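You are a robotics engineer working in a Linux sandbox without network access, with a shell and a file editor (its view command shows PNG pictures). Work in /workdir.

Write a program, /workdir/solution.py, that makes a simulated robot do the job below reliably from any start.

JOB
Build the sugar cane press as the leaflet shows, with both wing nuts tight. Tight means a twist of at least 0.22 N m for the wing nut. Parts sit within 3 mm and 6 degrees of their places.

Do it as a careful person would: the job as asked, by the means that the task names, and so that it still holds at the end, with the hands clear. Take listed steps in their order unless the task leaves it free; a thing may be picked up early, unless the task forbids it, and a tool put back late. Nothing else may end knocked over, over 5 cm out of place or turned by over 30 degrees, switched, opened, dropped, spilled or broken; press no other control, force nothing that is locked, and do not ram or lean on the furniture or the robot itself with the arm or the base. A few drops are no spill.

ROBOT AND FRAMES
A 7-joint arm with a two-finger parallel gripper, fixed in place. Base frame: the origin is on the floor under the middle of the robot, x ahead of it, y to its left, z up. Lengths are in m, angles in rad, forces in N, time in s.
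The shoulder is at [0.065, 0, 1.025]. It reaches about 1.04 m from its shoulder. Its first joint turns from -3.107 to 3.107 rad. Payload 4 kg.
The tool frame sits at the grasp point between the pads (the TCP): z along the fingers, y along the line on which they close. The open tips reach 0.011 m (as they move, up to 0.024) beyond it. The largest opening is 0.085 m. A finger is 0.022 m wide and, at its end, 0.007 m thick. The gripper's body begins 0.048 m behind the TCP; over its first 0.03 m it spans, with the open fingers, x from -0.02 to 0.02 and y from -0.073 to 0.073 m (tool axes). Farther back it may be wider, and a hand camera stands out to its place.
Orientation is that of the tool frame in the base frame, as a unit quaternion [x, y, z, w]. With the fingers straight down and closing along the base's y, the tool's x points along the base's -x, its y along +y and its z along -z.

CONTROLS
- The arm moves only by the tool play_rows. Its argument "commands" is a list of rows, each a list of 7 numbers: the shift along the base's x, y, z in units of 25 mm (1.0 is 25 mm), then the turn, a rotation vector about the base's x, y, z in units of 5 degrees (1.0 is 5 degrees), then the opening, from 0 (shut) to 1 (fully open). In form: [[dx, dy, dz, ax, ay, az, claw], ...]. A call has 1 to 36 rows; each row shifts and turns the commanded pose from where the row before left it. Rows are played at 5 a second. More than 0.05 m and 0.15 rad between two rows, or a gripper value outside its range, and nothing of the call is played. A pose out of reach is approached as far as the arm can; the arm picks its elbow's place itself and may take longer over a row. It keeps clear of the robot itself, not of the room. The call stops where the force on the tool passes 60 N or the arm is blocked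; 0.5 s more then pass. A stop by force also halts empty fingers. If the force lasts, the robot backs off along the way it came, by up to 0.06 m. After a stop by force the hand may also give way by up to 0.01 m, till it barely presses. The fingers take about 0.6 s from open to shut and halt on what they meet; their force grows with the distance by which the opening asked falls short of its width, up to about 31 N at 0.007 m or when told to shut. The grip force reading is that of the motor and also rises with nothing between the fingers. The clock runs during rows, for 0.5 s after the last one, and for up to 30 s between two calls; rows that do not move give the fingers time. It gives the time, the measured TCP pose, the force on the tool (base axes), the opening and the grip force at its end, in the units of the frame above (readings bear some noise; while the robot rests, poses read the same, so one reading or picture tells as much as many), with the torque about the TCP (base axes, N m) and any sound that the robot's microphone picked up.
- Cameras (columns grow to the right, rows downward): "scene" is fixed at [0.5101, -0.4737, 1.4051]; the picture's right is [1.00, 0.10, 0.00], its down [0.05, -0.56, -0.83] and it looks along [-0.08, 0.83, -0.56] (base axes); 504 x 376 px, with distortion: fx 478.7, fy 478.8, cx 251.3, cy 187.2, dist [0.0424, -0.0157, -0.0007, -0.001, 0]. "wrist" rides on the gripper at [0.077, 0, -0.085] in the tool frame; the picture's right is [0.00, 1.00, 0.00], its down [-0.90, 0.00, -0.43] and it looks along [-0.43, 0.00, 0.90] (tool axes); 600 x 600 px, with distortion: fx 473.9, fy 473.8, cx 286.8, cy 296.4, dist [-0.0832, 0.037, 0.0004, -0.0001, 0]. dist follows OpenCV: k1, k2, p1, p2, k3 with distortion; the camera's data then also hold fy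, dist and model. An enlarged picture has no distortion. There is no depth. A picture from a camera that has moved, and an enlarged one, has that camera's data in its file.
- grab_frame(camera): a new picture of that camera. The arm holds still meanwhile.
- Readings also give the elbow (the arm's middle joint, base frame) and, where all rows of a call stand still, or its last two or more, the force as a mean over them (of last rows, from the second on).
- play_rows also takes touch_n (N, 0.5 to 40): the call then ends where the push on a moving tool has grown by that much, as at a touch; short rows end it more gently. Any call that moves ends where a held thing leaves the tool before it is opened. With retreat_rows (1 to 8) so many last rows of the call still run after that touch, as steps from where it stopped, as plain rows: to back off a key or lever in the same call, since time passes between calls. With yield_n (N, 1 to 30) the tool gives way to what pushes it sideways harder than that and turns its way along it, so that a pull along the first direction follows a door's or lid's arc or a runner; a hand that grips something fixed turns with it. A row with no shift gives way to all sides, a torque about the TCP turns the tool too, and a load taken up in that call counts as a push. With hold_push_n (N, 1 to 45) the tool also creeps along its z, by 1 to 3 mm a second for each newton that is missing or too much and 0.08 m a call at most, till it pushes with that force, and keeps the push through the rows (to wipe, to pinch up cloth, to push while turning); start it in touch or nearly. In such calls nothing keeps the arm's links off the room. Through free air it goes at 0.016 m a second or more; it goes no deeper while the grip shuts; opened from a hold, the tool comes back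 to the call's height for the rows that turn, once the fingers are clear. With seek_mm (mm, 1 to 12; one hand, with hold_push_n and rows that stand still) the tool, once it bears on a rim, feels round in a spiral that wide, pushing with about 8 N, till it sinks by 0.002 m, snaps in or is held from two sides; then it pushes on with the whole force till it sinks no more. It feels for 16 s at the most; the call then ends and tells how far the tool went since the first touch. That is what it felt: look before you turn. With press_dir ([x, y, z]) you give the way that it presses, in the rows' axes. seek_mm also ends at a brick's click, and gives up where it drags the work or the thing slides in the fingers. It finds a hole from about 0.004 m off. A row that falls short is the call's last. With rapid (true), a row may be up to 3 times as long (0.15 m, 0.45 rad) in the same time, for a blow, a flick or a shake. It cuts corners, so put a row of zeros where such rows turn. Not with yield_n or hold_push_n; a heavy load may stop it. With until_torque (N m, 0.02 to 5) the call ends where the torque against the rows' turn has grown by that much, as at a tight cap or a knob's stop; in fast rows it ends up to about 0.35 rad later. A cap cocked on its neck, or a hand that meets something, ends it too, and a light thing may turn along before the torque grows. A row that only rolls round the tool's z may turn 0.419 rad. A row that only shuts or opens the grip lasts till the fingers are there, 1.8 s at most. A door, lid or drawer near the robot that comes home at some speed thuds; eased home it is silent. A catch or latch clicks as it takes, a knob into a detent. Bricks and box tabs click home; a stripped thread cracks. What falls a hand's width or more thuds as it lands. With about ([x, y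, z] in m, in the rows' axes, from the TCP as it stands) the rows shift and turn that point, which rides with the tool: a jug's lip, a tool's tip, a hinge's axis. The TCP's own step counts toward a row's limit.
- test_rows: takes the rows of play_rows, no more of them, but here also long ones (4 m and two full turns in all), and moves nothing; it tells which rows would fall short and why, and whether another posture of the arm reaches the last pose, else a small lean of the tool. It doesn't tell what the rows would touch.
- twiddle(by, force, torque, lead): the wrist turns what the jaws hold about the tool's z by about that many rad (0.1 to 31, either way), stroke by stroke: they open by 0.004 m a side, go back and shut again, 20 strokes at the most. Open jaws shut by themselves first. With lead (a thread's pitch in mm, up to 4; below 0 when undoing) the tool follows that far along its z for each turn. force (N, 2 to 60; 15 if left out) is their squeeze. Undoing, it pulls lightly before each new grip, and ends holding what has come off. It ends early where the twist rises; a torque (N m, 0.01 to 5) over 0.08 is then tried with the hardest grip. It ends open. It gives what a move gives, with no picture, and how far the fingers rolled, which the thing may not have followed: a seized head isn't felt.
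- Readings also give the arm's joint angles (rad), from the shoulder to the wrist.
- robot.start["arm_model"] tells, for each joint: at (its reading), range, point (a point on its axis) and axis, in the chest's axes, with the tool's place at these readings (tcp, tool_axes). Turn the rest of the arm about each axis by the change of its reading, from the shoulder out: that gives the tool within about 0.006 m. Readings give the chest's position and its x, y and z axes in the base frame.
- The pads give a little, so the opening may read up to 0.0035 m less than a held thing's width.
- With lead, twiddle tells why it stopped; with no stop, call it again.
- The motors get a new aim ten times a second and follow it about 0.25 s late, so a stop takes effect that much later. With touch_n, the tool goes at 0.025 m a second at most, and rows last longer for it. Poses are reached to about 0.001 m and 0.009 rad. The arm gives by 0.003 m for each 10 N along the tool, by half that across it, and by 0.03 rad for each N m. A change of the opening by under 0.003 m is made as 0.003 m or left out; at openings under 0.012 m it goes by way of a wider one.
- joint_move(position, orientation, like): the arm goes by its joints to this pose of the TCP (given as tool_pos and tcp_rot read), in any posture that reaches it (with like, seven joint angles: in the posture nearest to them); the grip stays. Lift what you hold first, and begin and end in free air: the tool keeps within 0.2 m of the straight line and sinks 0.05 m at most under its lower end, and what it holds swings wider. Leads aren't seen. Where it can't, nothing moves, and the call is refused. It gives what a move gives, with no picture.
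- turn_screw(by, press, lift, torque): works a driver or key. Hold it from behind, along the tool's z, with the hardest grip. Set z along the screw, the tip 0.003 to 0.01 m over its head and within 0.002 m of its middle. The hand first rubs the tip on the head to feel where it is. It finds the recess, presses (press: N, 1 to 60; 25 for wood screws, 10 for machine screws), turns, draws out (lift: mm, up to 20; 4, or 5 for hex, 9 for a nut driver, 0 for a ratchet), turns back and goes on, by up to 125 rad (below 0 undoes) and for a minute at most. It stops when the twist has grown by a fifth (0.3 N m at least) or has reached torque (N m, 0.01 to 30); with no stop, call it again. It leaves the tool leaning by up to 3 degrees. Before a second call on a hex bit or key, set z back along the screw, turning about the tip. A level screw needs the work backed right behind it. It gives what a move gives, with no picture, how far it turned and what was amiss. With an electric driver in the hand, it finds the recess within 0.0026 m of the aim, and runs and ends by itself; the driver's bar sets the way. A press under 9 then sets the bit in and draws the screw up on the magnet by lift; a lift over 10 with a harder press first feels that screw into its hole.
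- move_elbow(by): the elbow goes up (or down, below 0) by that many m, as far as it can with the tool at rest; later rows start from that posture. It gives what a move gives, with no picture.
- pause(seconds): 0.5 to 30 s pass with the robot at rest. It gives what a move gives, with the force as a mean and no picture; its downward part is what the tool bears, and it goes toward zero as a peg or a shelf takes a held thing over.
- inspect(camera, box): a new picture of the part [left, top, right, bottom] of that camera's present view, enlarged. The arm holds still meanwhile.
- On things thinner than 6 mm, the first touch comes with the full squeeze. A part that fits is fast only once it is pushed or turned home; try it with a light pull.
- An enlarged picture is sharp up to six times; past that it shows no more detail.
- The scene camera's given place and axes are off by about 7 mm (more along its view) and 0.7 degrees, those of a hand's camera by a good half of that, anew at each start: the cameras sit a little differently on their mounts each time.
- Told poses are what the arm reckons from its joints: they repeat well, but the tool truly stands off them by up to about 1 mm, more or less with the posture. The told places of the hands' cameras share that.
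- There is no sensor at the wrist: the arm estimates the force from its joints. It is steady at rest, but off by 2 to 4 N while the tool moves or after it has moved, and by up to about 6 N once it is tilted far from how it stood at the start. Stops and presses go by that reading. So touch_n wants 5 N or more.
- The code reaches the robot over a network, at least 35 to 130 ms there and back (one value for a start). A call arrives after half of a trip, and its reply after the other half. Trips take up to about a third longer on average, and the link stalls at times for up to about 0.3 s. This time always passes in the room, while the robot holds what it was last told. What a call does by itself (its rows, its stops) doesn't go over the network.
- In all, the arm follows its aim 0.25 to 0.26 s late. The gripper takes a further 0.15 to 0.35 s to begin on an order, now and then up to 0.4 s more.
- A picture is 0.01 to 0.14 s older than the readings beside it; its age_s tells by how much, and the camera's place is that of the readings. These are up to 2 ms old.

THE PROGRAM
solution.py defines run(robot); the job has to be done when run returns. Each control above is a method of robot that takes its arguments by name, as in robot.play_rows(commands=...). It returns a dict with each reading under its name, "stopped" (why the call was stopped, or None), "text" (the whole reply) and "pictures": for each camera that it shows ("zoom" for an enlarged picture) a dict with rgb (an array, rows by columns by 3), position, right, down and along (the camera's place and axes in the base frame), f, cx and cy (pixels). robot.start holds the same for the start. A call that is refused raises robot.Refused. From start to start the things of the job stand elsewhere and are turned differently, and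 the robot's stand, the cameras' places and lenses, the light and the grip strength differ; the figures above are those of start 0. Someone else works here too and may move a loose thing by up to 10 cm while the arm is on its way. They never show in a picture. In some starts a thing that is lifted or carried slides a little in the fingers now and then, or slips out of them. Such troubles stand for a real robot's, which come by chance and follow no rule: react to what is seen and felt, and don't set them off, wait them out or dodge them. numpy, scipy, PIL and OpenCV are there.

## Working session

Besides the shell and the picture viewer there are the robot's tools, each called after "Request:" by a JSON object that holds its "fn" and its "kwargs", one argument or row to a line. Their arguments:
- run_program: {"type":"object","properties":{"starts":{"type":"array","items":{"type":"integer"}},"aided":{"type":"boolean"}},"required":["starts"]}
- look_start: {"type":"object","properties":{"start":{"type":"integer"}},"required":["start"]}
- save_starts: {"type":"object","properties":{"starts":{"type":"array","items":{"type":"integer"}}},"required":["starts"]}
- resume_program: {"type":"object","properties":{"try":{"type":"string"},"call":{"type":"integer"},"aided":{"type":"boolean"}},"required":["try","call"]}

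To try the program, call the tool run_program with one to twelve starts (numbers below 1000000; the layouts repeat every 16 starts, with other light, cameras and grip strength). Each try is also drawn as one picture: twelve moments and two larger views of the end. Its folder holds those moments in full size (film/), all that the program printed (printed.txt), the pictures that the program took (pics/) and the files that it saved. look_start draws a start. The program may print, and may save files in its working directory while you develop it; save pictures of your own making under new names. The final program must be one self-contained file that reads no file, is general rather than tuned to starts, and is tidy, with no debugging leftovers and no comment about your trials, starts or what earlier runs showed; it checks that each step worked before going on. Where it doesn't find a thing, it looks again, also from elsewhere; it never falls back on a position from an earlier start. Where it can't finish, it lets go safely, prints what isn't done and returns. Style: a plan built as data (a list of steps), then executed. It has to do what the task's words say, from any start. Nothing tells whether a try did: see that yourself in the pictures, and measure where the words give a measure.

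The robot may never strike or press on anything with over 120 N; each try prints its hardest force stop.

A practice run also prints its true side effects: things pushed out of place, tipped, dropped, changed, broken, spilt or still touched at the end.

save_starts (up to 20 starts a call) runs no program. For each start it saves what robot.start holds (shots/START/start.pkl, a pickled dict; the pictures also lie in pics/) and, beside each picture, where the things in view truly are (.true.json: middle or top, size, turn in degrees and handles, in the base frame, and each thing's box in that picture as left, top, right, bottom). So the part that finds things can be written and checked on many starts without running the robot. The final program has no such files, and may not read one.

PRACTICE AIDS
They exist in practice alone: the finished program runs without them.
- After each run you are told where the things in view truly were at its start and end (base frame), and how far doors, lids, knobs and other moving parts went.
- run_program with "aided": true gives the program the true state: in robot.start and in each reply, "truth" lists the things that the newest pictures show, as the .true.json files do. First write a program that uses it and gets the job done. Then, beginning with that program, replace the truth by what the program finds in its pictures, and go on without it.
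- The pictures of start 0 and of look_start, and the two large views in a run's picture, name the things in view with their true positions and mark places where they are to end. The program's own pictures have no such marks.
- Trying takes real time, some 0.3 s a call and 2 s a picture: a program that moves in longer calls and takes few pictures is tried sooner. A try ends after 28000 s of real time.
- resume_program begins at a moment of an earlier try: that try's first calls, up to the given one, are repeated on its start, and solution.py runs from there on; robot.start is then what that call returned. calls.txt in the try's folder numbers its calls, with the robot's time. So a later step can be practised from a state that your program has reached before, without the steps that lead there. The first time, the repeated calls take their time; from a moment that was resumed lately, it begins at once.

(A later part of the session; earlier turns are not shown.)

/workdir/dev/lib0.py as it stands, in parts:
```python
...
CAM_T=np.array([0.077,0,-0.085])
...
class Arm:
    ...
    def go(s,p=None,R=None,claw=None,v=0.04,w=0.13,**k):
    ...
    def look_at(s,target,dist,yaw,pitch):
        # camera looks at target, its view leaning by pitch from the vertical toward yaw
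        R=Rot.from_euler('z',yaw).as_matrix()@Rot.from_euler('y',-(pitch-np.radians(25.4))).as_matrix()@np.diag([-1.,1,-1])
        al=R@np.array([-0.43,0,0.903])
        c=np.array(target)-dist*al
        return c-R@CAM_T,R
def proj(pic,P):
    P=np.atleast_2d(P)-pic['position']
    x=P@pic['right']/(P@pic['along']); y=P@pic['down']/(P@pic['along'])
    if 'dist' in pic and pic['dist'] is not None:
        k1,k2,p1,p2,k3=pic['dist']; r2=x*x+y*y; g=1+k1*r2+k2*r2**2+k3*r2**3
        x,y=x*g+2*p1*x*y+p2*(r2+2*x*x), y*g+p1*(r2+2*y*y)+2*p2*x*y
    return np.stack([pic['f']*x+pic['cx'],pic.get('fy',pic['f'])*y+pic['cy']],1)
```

Request:
{"fn": "run_program", "kwargs": {
  "starts": [0]
}}

```text
start 0: the program ran to its end; ended at 4 s after 11 calls; force stops 0; side effects: none; picture: runs/003_start0/film.png
truly, at the start (base frame, m): red press base middle [0.524, 0.402, 0.817], turned 48.0 degrees; brass bush middle [0.332, 0.282, 0.762], turned 78.0 degrees; brass bush middle [0.189, 0.421, 0.762], turned -93.0 degrees; fluted roller middle [0.42, 0.485, 0.816], turned -53.0 degrees; iron gear middle [0.622, 0.109, 0.758], turned -36.0 degrees; brass bush middle [0.133, 0.46, 0.753], turned -37.0 degrees; brass bush middle [0.348, 0.458, 0.762], turned 68.0 degrees; fluted roller middle [0.144, 0.701, 0.816], turned 113.0 degrees; iron gear middle [0.479, 0.148, 0.758], turned -176.0 degrees; brass bush middle [0.344, 0.689, 0.762], turned -135.0 degrees; brass bush middle [0.325, 0.638, 0.762], turned -142.0 degrees; fluted roller middle [0.254, 0.696, 0.816], turned -87.0 degrees; iron gear middle [0.557, 0.222, 0.758], turned 59.0 degrees; red top plate middle [0.718, 0.293, 0.766], turned -45.0 degrees; turning bar middle [0.364, 0.322,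 0.787], turned -45.0 degrees; wing nut middle [0.535, 0.097, 0.76], turned 89.0 degrees
truly, at the end (base frame, m): red press base middle [0.524, 0.402, 0.817], turned 48.0 degrees; brass bush middle [0.332, 0.282, 0.762], turned 78.0 degrees; brass bush middle [0.189, 0.421, 0.762], turned -93.0 degrees; fluted roller middle [0.42, 0.485, 0.816], turned -53.0 degrees; iron gear middle [0.622, 0.109, 0.758], turned -36.0 degrees; brass bush middle [0.133, 0.46, 0.753], turned -37.0 degrees; brass bush middle [0.348, 0.458, 0.762], turned 68.0 degrees; fluted roller middle [0.144, 0.701, 0.816], turned 113.0 degrees; iron gear middle [0.479, 0.148, 0.758], turned -176.0 degrees; brass bush middle [0.344, 0.689, 0.762], turned -135.0 degrees; brass bush middle [0.325, 0.638, 0.762], turned -142.0 degrees; fluted roller middle [0.254, 0.696, 0.816], turned -87.0 degrees; iron gear middle [0.557, 0.222, 0.758], turned 59.0 degrees; red top plate middle [0.718, 0.293, 0.766], turned -45.0 degrees; turning bar middle [0.364, 0.322, 0.787], turned -45.0 degrees; wing nut middle [0.535, 0.097, 0.76], turned 89.0 degrees
[0.4211899  0.5211899  1.10245704]
time_s: 2.9
tool_pos: [0.422, 0.5204, 1.103]
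tcp_rot: [-0.377, 0.91, 0.066, 0.157]
ft_force: [0.0, -0.4, 0.2]
ft_torque: [-0.05, -0.13, 0.33]
finger_gap: 0.0852
grip_force: 0.1
joint angles: [1.002, 0.543, 0.017, 0.997, 0.059, 1.267, 2.929]
elbow: [0.182, 0.1798, 1.3849]
joints allow a turn about the tool's z of: [6.283, -0.175]
chest position: [0.0001, -0.0001, 1.0248]
chest axes: [[1.0, 0.0, 0.0], [0.0, 1.0, 0.0], [0.0, 0.0, 1.0]]
taken dict_keys(['stopped', 'text', 'taken', 'pictures'])
2.81 times; it has an f, cx and cy of its own dict_keys(['stopped', 'text', '2.81 times; it has an f, cx and cy of its own', 'pictures']) dict_keys(['position', 'right', 'down', 'along', 'f', 'cx', 'cy', 'age_s', 'rgb'])
```

```bash
cd /workdir; ls runs/003_start0/pics; cat > dev/mont.py <<'E'
import sys, numpy as np
from PIL import Image, ImageDraw
def mont(files,out,cols=3,size=None):
    ims=[Image.open(f).convert('RGB') for f in files]
    w=size or max(i.size[0] for i in ims); h=size or max(i.size[1] for i in ims)
    rows=(len(ims)+cols-1)//cols
    M=Image.new('RGB',(w*cols,h*rows))
    for k,(i,f) in enumerate(zip(ims,files)):
        if size: i.thumbnail((size,size))
        ImageDraw.Draw(i).text((3,3),f.split('/')[-1],fill=(255,255,0))
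        M.paste(i,(w*(k%cols),h*(k//cols)))
    M.save(out)
if __name__=='__main__':
    mont(sys.argv[4:],sys.argv[1],int(sys.argv[2]),int(sys.argv[3]) or None)
E
python3 dev/mont.py pics/m.png 3 0 runs/003_start0/pics/{002,005,008,003,006,009}_zoom.png
```

```text
000_scene.json
000_scene.png
000_wrist.json
000_wrist.png
002_wrist.json
002_wrist.png
003_zoom.json
003_zoom.png
004_zoom.json
004_zoom.png
005_zoom.json
005_zoom.png
006_zoom.json
006_zoom.png
007_zoom.json
007_zoom.png
008_zoom.json
008_zoom.png
009_zoom.json
009_zoom.png
010_zoom.json
010_zoom.png
011_zoom.json
011_zoom.pngTraceback (most recent call last):
  File "/workdir/dev/mont.py", line 14, in <module>
    mont(sys.argv[4:],sys.argv[1],int(sys.argv[2]),int(sys.argv[3]) or None)
    ~~~~^^^^^^^^^^^^^^^^^^^^^^^^^^^^^^^^^^^^^^^^^^^^^^^^^^^^^^^^^^^^^^^^^^^^
  File "/workdir/dev/mont.py", line 4, in mont
    ims=[Image.open(f).convert('RGB') for f in files]
         ~~~~~~~~~~^^^
    fp = builtins.open(filename, "rb")
FileNotFoundError: [Errno 2] No such file or directory: 'runs/003_start0/pics/002_zoom.png'
```

View /workdir/runs/003_start0/pics/001_wrist.png

```text
The path /workdir/runs/003_start0/pics/001_wrist.png does not exist. Please provide a valid path.
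```

View /workdir/pics/m.png

```text
The path /workdir/pics/m.png does not exist. Please provide a valid path.
```

```bash
cd /workdir; python3 dev/mont.py pics/m.png 3 0 runs/003_start0/pics/{003,006,009,004,007,010}_zoom.png
```

```text
(no output)
```

View /workdir/runs/003_start0/pics/002_wrist.png

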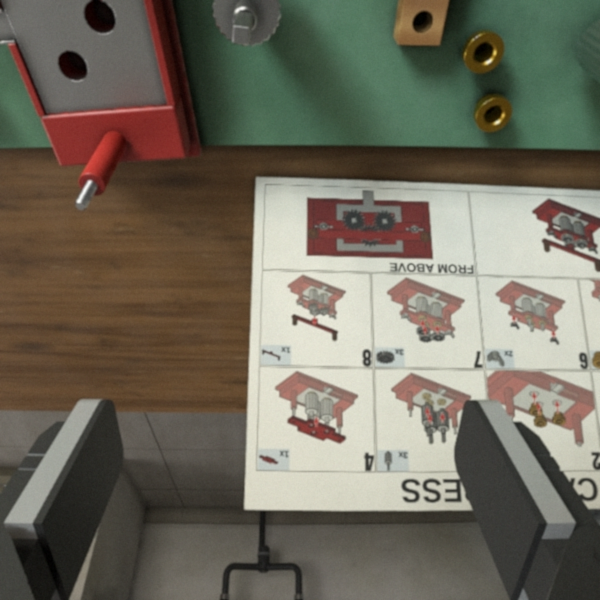

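View /workdir/pics/m.png

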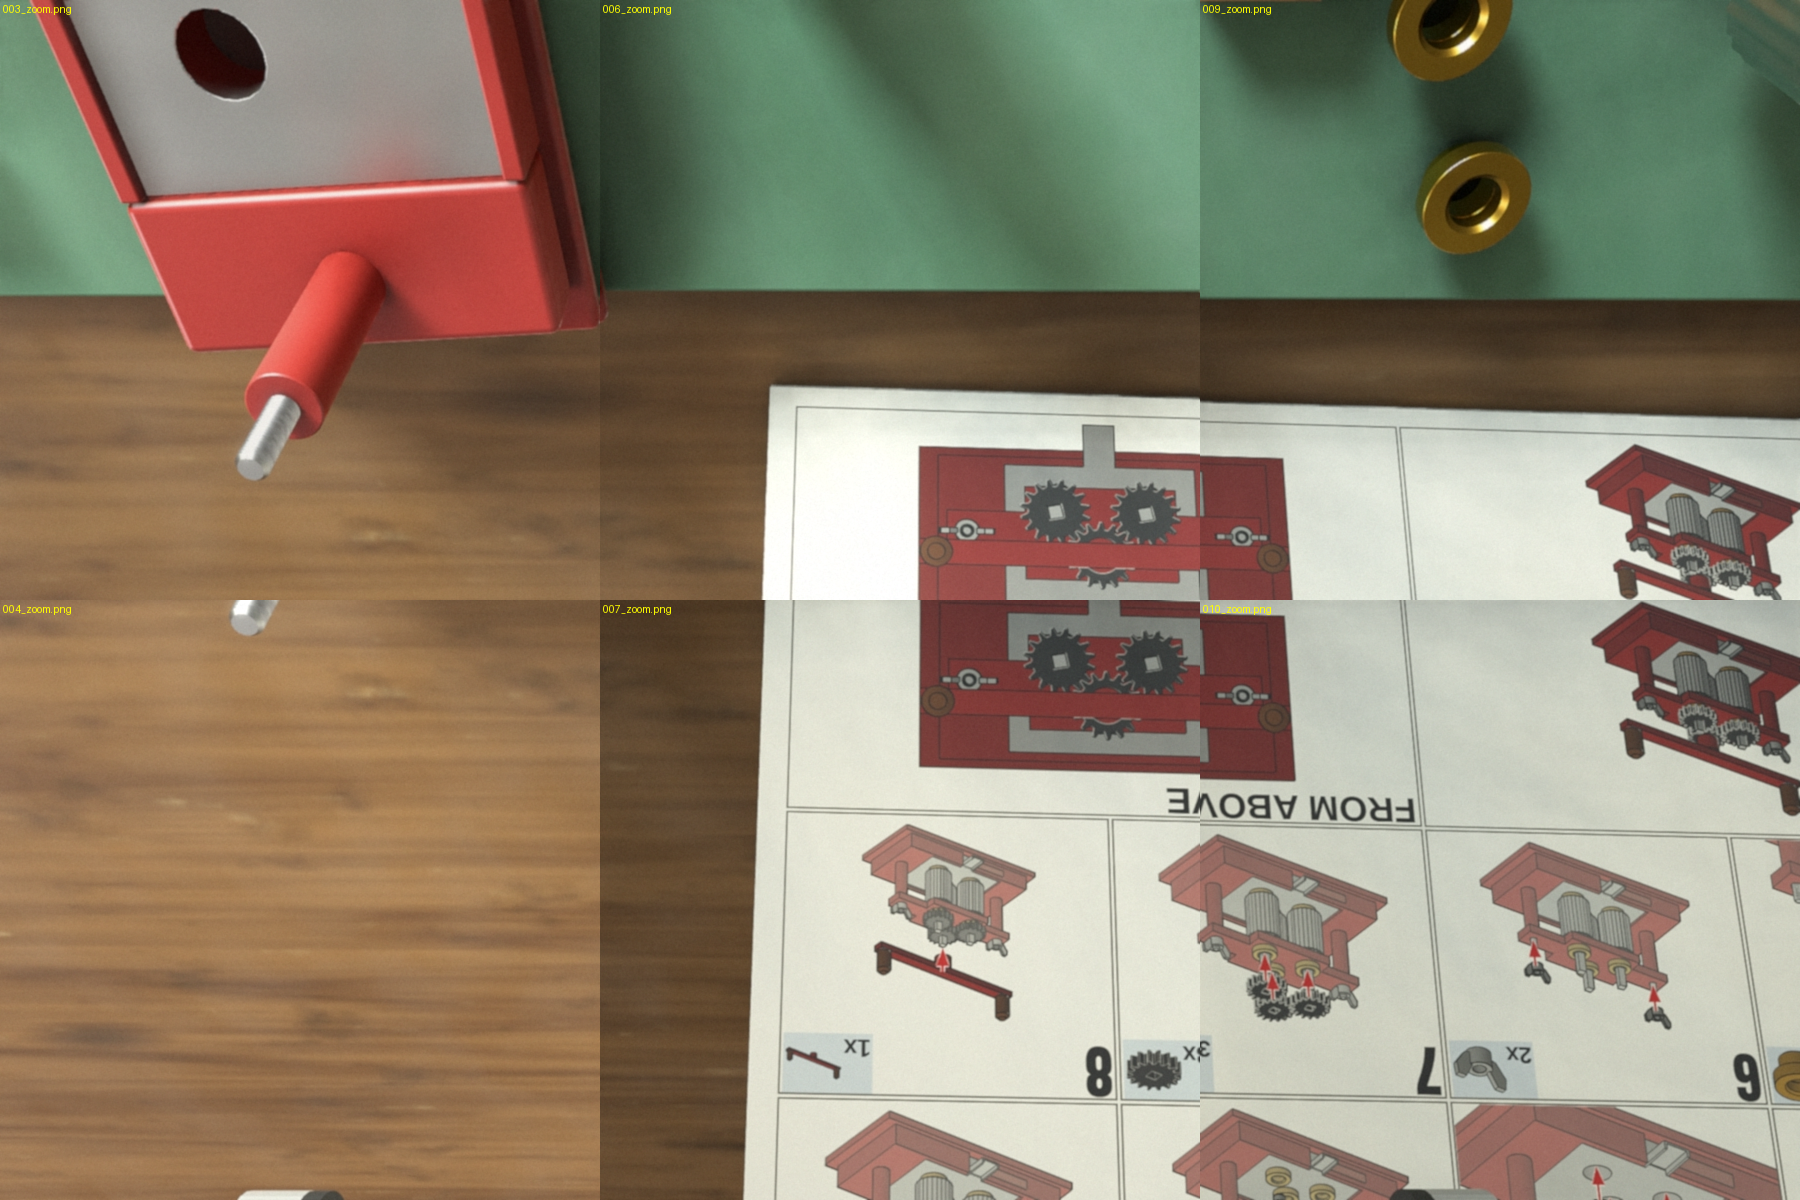

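```bash
cd /workdir; cat dev/lib0.py > solution.py; cat >> solution.py <<'E'
from PIL import Image
def mosaic(robot,box,n,name):
    # tiles of enlarged pictures joined into one pinhole picture
    x0,y0,x1,y1=box; nx,ny=n
    F=473.9*5.0
    out=np.zeros((int((y1-y0)*5),int((x1-x0)*5),3),np.uint8)
    for i in range(nx):
        for j in range(ny):
            w=(x1-x0)/nx; h=(y1-y0)/ny
            z=robot.inspect(camera='wrist',box=[max(0,x0+i*w-5),max(0,y0+j*h-5),min(600,x0+i*w+w+5),min(600,y0+j*h+h+5)])['pictures']['zoom']
            s=F/z['f']
            M=np.array([[s,0,-z['cx']*s+(286.8-x0)*5],[0,s,-z['cy']*s+(296.4-y0)*5]])
            im=cv2.warpAffine(z['rgb'],M,out.shape[1::-1],flags=cv2.INTER_CUBIC)
            m=cv2.warpAffine(np.ones((600,600),np.uint8),M,out.shape[1::-1],flags=cv2.INTER_NEAREST)
            m=cv2.erode(m,np.ones((5,5),np.uint8))>0
            out[m]=im[m]
    Image.fromarray(out[::-1,::-1]).save(name)
def run(robot):
    a=Arm(robot)
    tgt=np.array([0.56-0.11+0.07,0.66+0.11+0.07,0.90])
    p,R=a.look_at(tgt,0.47,np.radians(45),np.radians(52))
    print(p)
    print(a.go(p,R)['text'])
    r=robot.grab_frame(camera='wrist')
    mosaic(robot,[60,20,540,400],(4,3),'leaflet.png')
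E
```

```text
(no output)
```

Request:
{"fn": "run_program", "kwargs": {
  "starts": [0]
}}

```text
start 0: the program ran to its end; ended at 4 s after 14 calls; force stops 0; side effects: none; picture: runs/004_start0/film.png
truly, at the start (base frame, m): red press base middle [0.524, 0.402, 0.817], turned 48.0 degrees; brass bush middle [0.332, 0.282, 0.762], turned 78.0 degrees; brass bush middle [0.189, 0.421, 0.762], turned -93.0 degrees; fluted roller middle [0.42, 0.485, 0.816], turned -53.0 degrees; iron gear middle [0.622, 0.109, 0.758], turned -36.0 degrees; brass bush middle [0.133, 0.46, 0.753], turned -37.0 degrees; brass bush middle [0.348, 0.458, 0.762], turned 68.0 degrees; fluted roller middle [0.144, 0.701, 0.816], turned 113.0 degrees; iron gear middle [0.479, 0.148, 0.758], turned -176.0 degrees; brass bush middle [0.344, 0.689, 0.762], turned -135.0 degrees; brass bush middle [0.325, 0.638, 0.762], turned -142.0 degrees; fluted roller middle [0.254, 0.696, 0.816], turned -87.0 degrees; iron gear middle [0.557, 0.222, 0.758], turned 59.0 degrees; red top plate middle [0.718, 0.293, 0.766], turned -45.0 degrees; turning bar middle [0.364, 0.322, 0.787], turned -45.0 degrees; wing nut middle [0.535, 0.097, 0.76], turned 89.0 degrees
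truly, at the end (base frame, m): red press base middle [0.524, 0.402, 0.817], turned 48.0 degrees; brass bush middle [0.332, 0.282, 0.762], turned 78.0 degrees; brass bush middle [0.189, 0.421, 0.762], turned -93.0 degrees; fluted roller middle [0.42, 0.485, 0.816], turned -53.0 degrees; iron gear middle [0.622, 0.109, 0.758], turned -36.0 degrees; brass bush middle [0.133, 0.46, 0.753], turned -37.0 degrees; brass bush middle [0.348, 0.458, 0.762], turned 68.0 degrees; fluted roller middle [0.144, 0.701, 0.816], turned 113.0 degrees; iron gear middle [0.479, 0.148, 0.758], turned -176.0 degrees; brass bush middle [0.344, 0.689, 0.762], turned -135.0 degrees; brass bush middle [0.325, 0.638, 0.762], turned -142.0 degrees; fluted roller middle [0.254, 0.696, 0.816], turned -87.0 degrees; iron gear middle [0.557, 0.222, 0.758], turned 59.0 degrees; red top plate middle [0.718, 0.293, 0.766], turned -45.0 degrees; turning bar middle [0.364, 0.322, 0.787], turned -45.0 degrees; wing nut middle [0.535, 0.097, 0.76], turned 89.0 degrees
[0.33344217 0.65344217 1.14747023]
time_s: 2.6
tool_pos: [0.3335, 0.6533, 1.1478]
tcp_rot: [-0.372, 0.9, 0.087, 0.211]
ft_force: [0.2, -0.2, 0.9]
ft_torque: [-0.23, -0.04, 0.38]
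finger_gap: 0.0852
grip_force: 0.1
joint angles: [1.25, 0.735, -0.044, 0.553, 0.243, 1.445, 2.67]
elbow: [0.154, 0.2658, 1.3369]
joints allow a turn about the tool's z of: [5.934, -0.349]
chest position: [0.0001, -0.0002, 1.0248]
chest axes: [[1.0, 0.0, 0.0], [0.0, 1.0, 0.0001], [0.0, -0.0001, 1.0]]
```

```bash
cd /workdir; ls runs/004_start0; find . -name leaflet.png
```

```text
calls.txt
film
film.png
leaflet.png
pics
printed.txt
solution.py
./runs/004_start0/leaflet.png
```

View /workdir/runs/004_start0/leaflet.png

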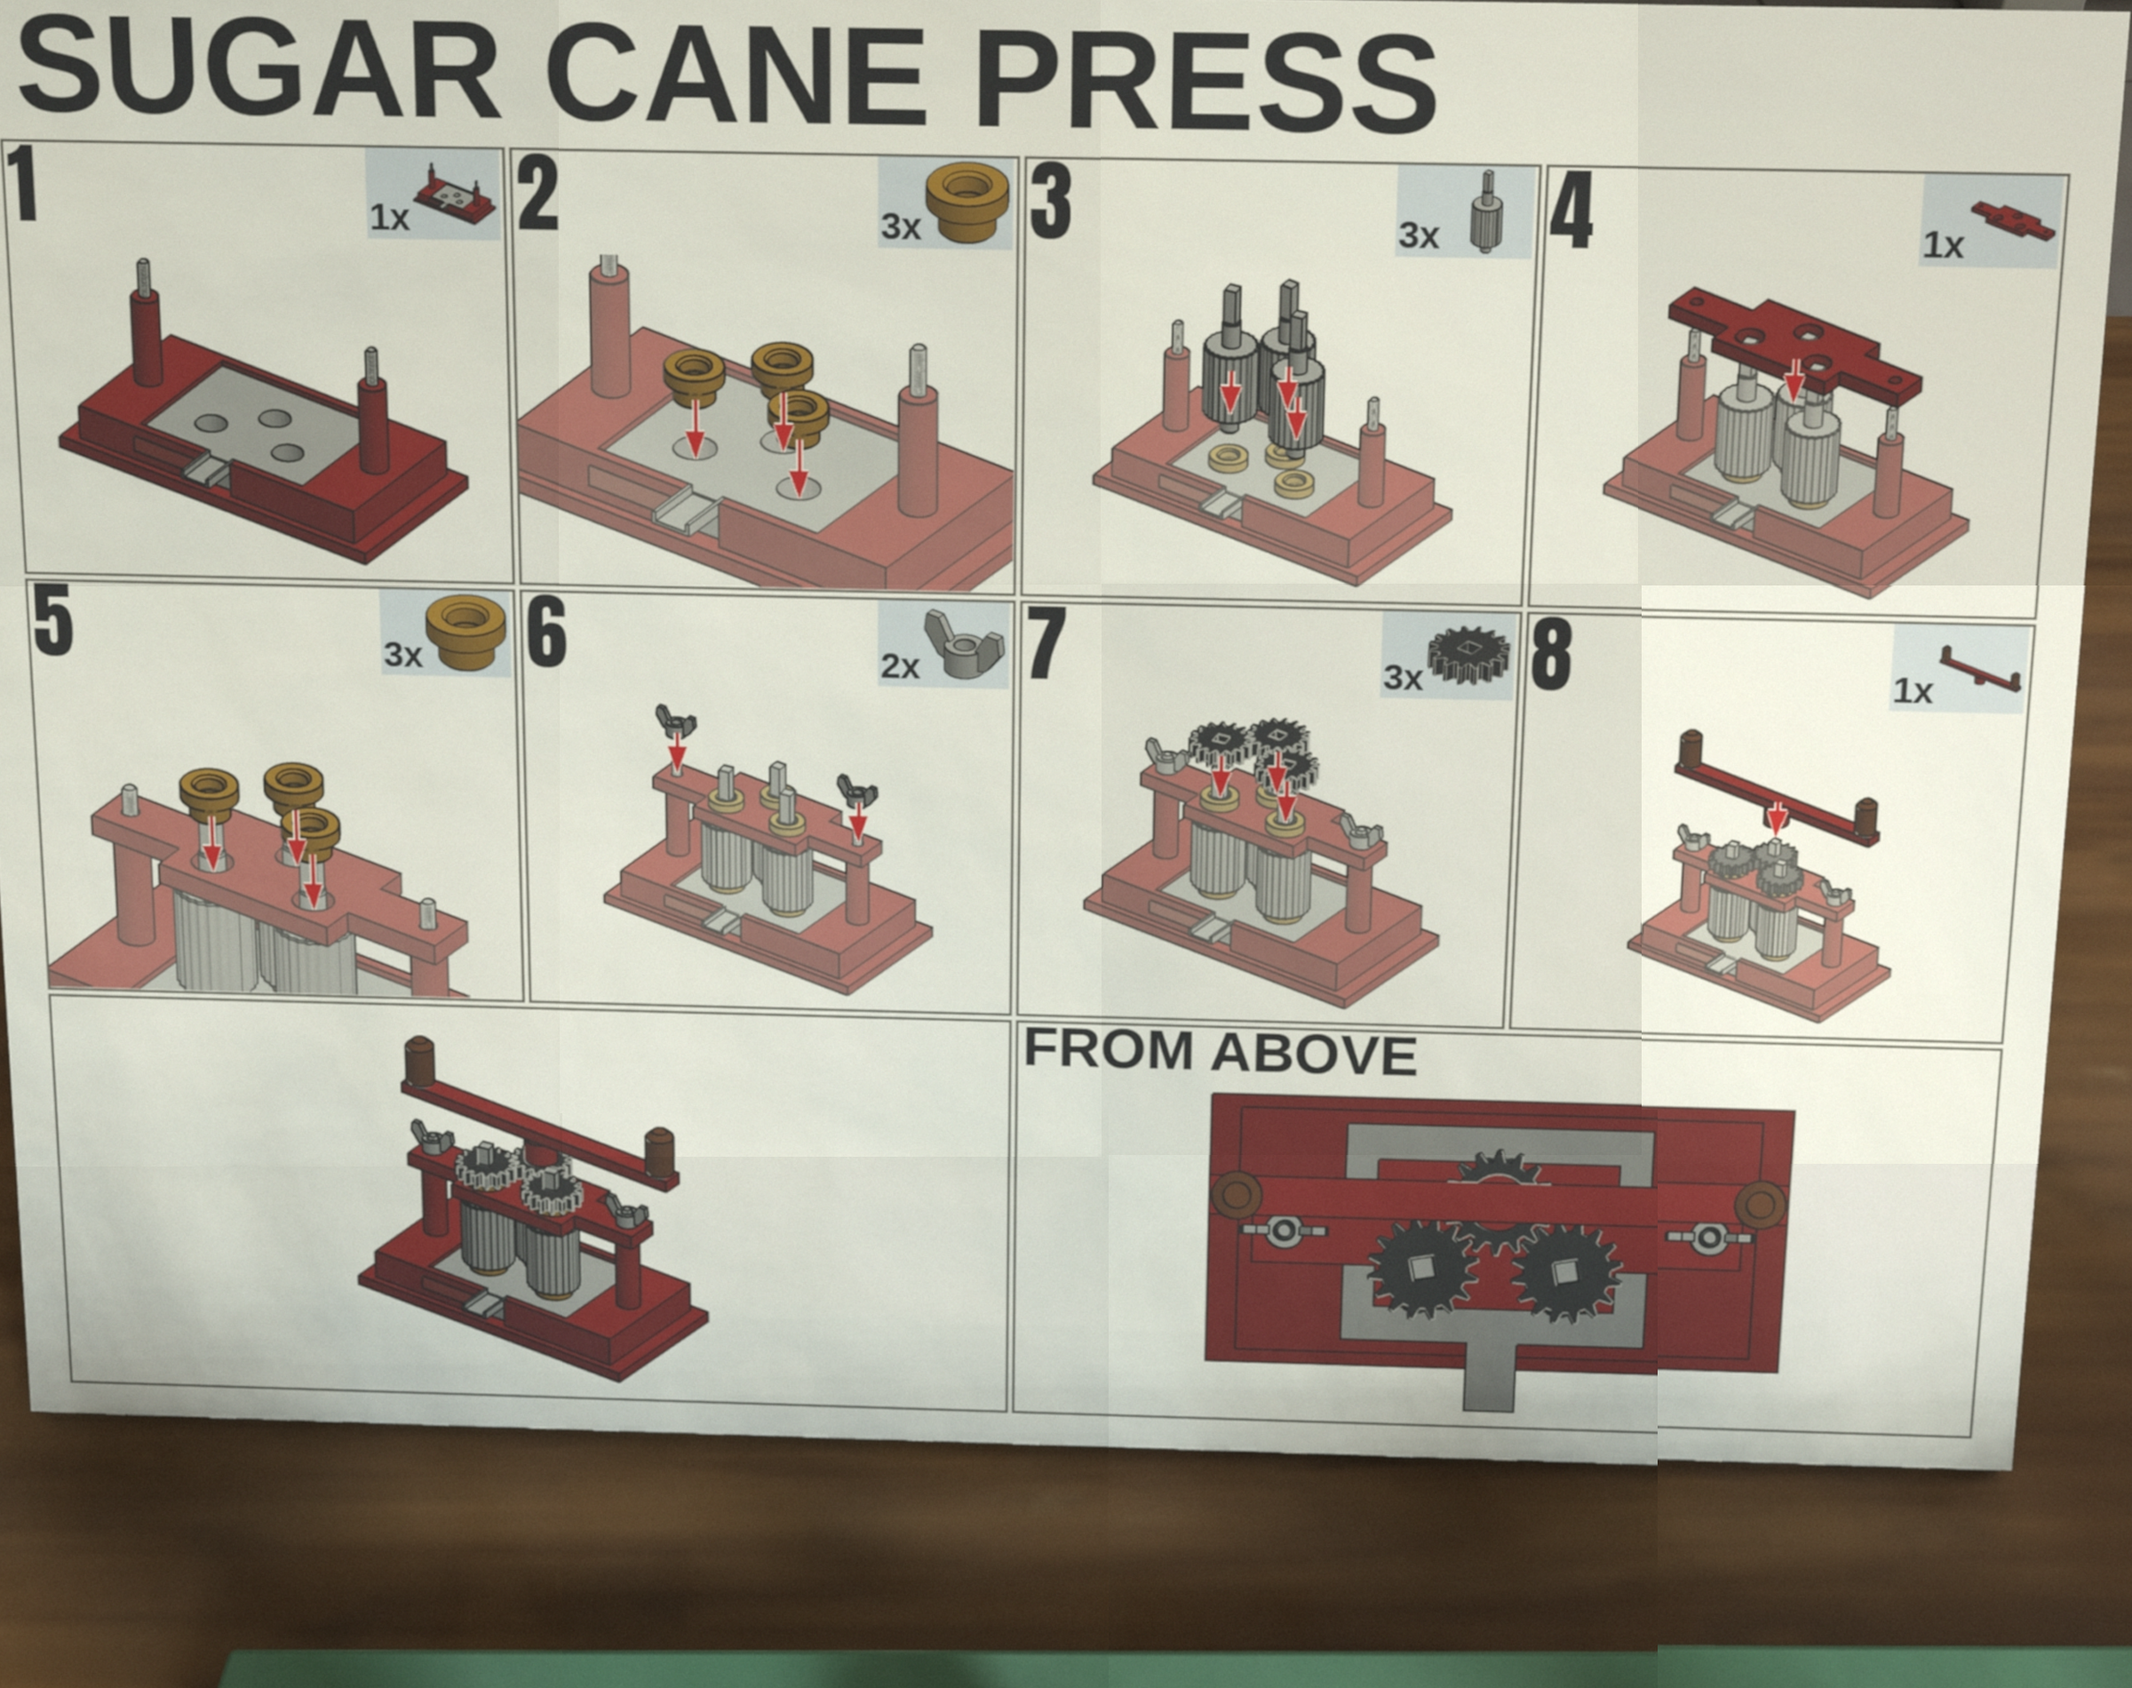

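```bash
cd /workdir; cat >> dev/lib0.py <<'E'
def zoom(robot,cam,P,half):
    # cam: dict with the wrist camera's current data
    uv=proj(cam,P)[0]; h=max(47,cam['f']*half/((np.array(P)-cam['position'])@cam['along']))
    u=min(max(uv[0],h),600-h); v=min(max(uv[1],h),600-h)
    return robot.inspect(camera='wrist',box=[u-h,v-h,u+h,v+h])['pictures']['zoom']
def camnow(a):
    R=a.R; w=a.r.start['pictures']['wrist']
    return dict(position=a.p+R@CAM_T,right=R@[0,1,0],down=R@[-0.903,0,-0.4293],along=R@[-0.4293,0,0.903],f=w['f'],fy=w['fy'],cx=w['cx'],cy=w['cy'],dist=w['dist'])
E
cat dev/lib0.py > solution.py; cat >> solution.py <<'E'
def run(robot):
    a=Arm(robot)
    D=np.radians
    def see(P,half,yaw,pitch,dist):
        p,R=a.look_at(P,dist,D(yaw),D(pitch))
        a.go([p[0],p[1],max(p[2],1.0)],R); a.go(p,R)
        z=zoom(robot,camnow(a),P,half)
        print(P,a.last['joint angles'])
        a.go([p[0],p[1],max(p[2],1.0)],R)
    see([0.535,0.097,0.76],0.028,-90,0,0.26)
    see([0.535,0.097,0.76],0.028,-90,50,0.26)
    see([0.535,0.097,0.76],0.028,-180,50,0.26)
    see([0.557,0.222,0.76],0.032,-90,0,0.26)
    see([0.557,0.222,0.76],0.032,-180,45,0.26)
    see([0.718,0.293,0.766],0.12,-135,0,0.3)
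    see([0.718,0.293,0.766],0.12,-135,60,0.3)
    see([0.524,0.402,0.8],0.14,-132,0,0.36)
    see([0.524,0.402,0.8],0.05,-132,0,0.36)
    see([0.364,0.322,0.787],0.14,-135,0,0.36)
    see([0.364,0.322,0.787],0.14,20,60,0.36)
    see([0.364,0.322,0.77],0.04,20,60,0.36)
    see([0.133,0.46,0.753],0.025,-90,0,0.26)
    see([0.133,0.46,0.753],0.025,-20,50,0.26)
    see([0.189,0.421,0.762],0.025,-20,0,0.26)
    see([0.189,0.421,0.762],0.025,0,60,0.26)
    see([0.144,0.701,0.816],0.08,60,65,0.33)
    see([0.144,0.701,0.86],0.03,60,0,0.26)
E
```

```text
(no output)
```

Request:
{"fn": "run_program", "kwargs": {
  "starts": [0]
}}

```text
start 0: the program ran to its end; ended at 89 s after 72 calls; force stops 0; side effects: none; picture: runs/005_start0/film.png
truly, at the start (base frame, m): red press base middle [0.524, 0.402, 0.817], turned 48.0 degrees; brass bush middle [0.332, 0.282, 0.762], turned 78.0 degrees; brass bush middle [0.189, 0.421, 0.762], turned -93.0 degrees; fluted roller middle [0.42, 0.485, 0.816], turned -53.0 degrees; iron gear middle [0.622, 0.109, 0.758], turned -36.0 degrees; brass bush middle [0.133, 0.46, 0.753], turned -37.0 degrees; brass bush middle [0.348, 0.458, 0.762], turned 68.0 degrees; fluted roller middle [0.144, 0.701, 0.816], turned 113.0 degrees; iron gear middle [0.479, 0.148, 0.758], turned -176.0 degrees; brass bush middle [0.344, 0.689, 0.762], turned -135.0 degrees; brass bush middle [0.325, 0.638, 0.762], turned -142.0 degrees; fluted roller middle [0.254, 0.696, 0.816], turned -87.0 degrees; iron gear middle [0.557, 0.222, 0.758], turned 59.0 degrees; red top plate middle [0.718, 0.293, 0.766], turned -45.0 degrees; turning bar middle [0.364, 0.322, 0.787], turned -45.0 degrees; wing nut middle [0.535, 0.097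, 0.76], turned 89.0 degrees
truly, at the end (base frame, m): red press base middle [0.524, 0.402, 0.817], turned 48.0 degrees; brass bush middle [0.332, 0.282, 0.762], turned 78.0 degrees; brass bush middle [0.189, 0.421, 0.762], turned -93.0 degrees; fluted roller middle [0.42, 0.485, 0.816], turned -53.0 degrees; iron gear middle [0.622, 0.109, 0.758], turned -36.0 degrees; brass bush middle [0.133, 0.46, 0.753], turned -37.0 degrees; brass bush middle [0.348, 0.458, 0.762], turned 68.0 degrees; fluted roller middle [0.144, 0.701, 0.816], turned 113.0 degrees; iron gear middle [0.479, 0.148, 0.758], turned -176.0 degrees; brass bush middle [0.344, 0.689, 0.762], turned -135.0 degrees; brass bush middle [0.325, 0.638, 0.762], turned -142.0 degrees; fluted roller middle [0.254, 0.696, 0.816], turned -87.0 degrees; iron gear middle [0.557, 0.222, 0.758], turned 59.0 degrees; red top plate middle [0.718, 0.293, 0.766], turned -45.0 degrees; turning bar middle [0.364, 0.322, 0.787], turned -45.0 degrees; wing nut middle [0.535, 0.097, 0.76], turned 89.0 degrees
[0.535, 0.097, 0.76] [0.307, 0.654, 0.726, 1.66, -0.878, 1.297, 2.307]
[0.535, 0.097, 0.76] [1.042, 0.944, 0.939, 1.319, -0.319, 1.311, 1.374]
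[0.535, 0.097, 0.76] [0.166, 1.194, 0.159, 0.431, -0.194, 1.951, -0.106]
[0.557, 0.222, 0.76] [-0.187, 0.677, -0.489, 1.545, -0.175, 0.902, 1.475]
[0.557, 0.222, 0.76] [0.309, 1.319, -0.105, 0.08, -0.014, 2.065, -0.349]
[0.718, 0.293, 0.766] [0.112, 0.747, -0.393, 1.206, 0.105, 0.82, 0.379]
[0.718, 0.293, 0.766] [0.394, 1.173, -0.237, 0.033, 0.169, 1.768, 0.365]
[0.524, 0.402, 0.8] [0.428, 0.384, -0.346, 1.492, 0.101, 0.843, 0.065]
[0.524, 0.402, 0.8] [0.428, 0.384, -0.346, 1.491, 0.101, 0.845, 0.065]
[0.364, 0.322, 0.787] [0.431, -0.009, -0.396, 2.0, 0.028, 0.71, -0.059]
[0.364, 0.322, 0.787] [0.883, -0.159, -0.738, 2.299, 0.607, 0.881, 1.354]
[0.364, 0.322, 0.77] [0.883, -0.159, -0.738, 2.299, 0.607, 0.881, 1.354]
[0.133, 0.46, 0.753] [0.941, 0.304, -0.468, 2.203, 0.188, 0.232, 0.035]
[0.133, 0.46, 0.753] [1.497, 0.86, -0.618, 1.37, 0.761, 1.443, 0.517]
[0.189, 0.421, 0.762] [0.326, 0.766, -0.981, 1.676, 0.208, 1.021, 1.517]
[0.189, 0.421, 0.762] [1.504, 0.761, -0.674, 1.792, 0.99, 1.339, 0.476]
[0.144, 0.701, 0.816] [1.248, 0.588, -0.869, 1.957, 1.473, 0.942, 1.189]
[0.144, 0.701, 0.86] [1.464, 1.171, -0.948, 0.03, 0.922, 1.988, 2.69]
```

```bash
cd /workdir; f=(runs/005_start0/pics/*zoom.png); python3 dev/mont.py pics/m.png 3 0 ${f[@]:0:9};  python3 dev/mont.py pics/m2.png 3 0 ${f[@]:9:9}
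```

```text
(no output)
```

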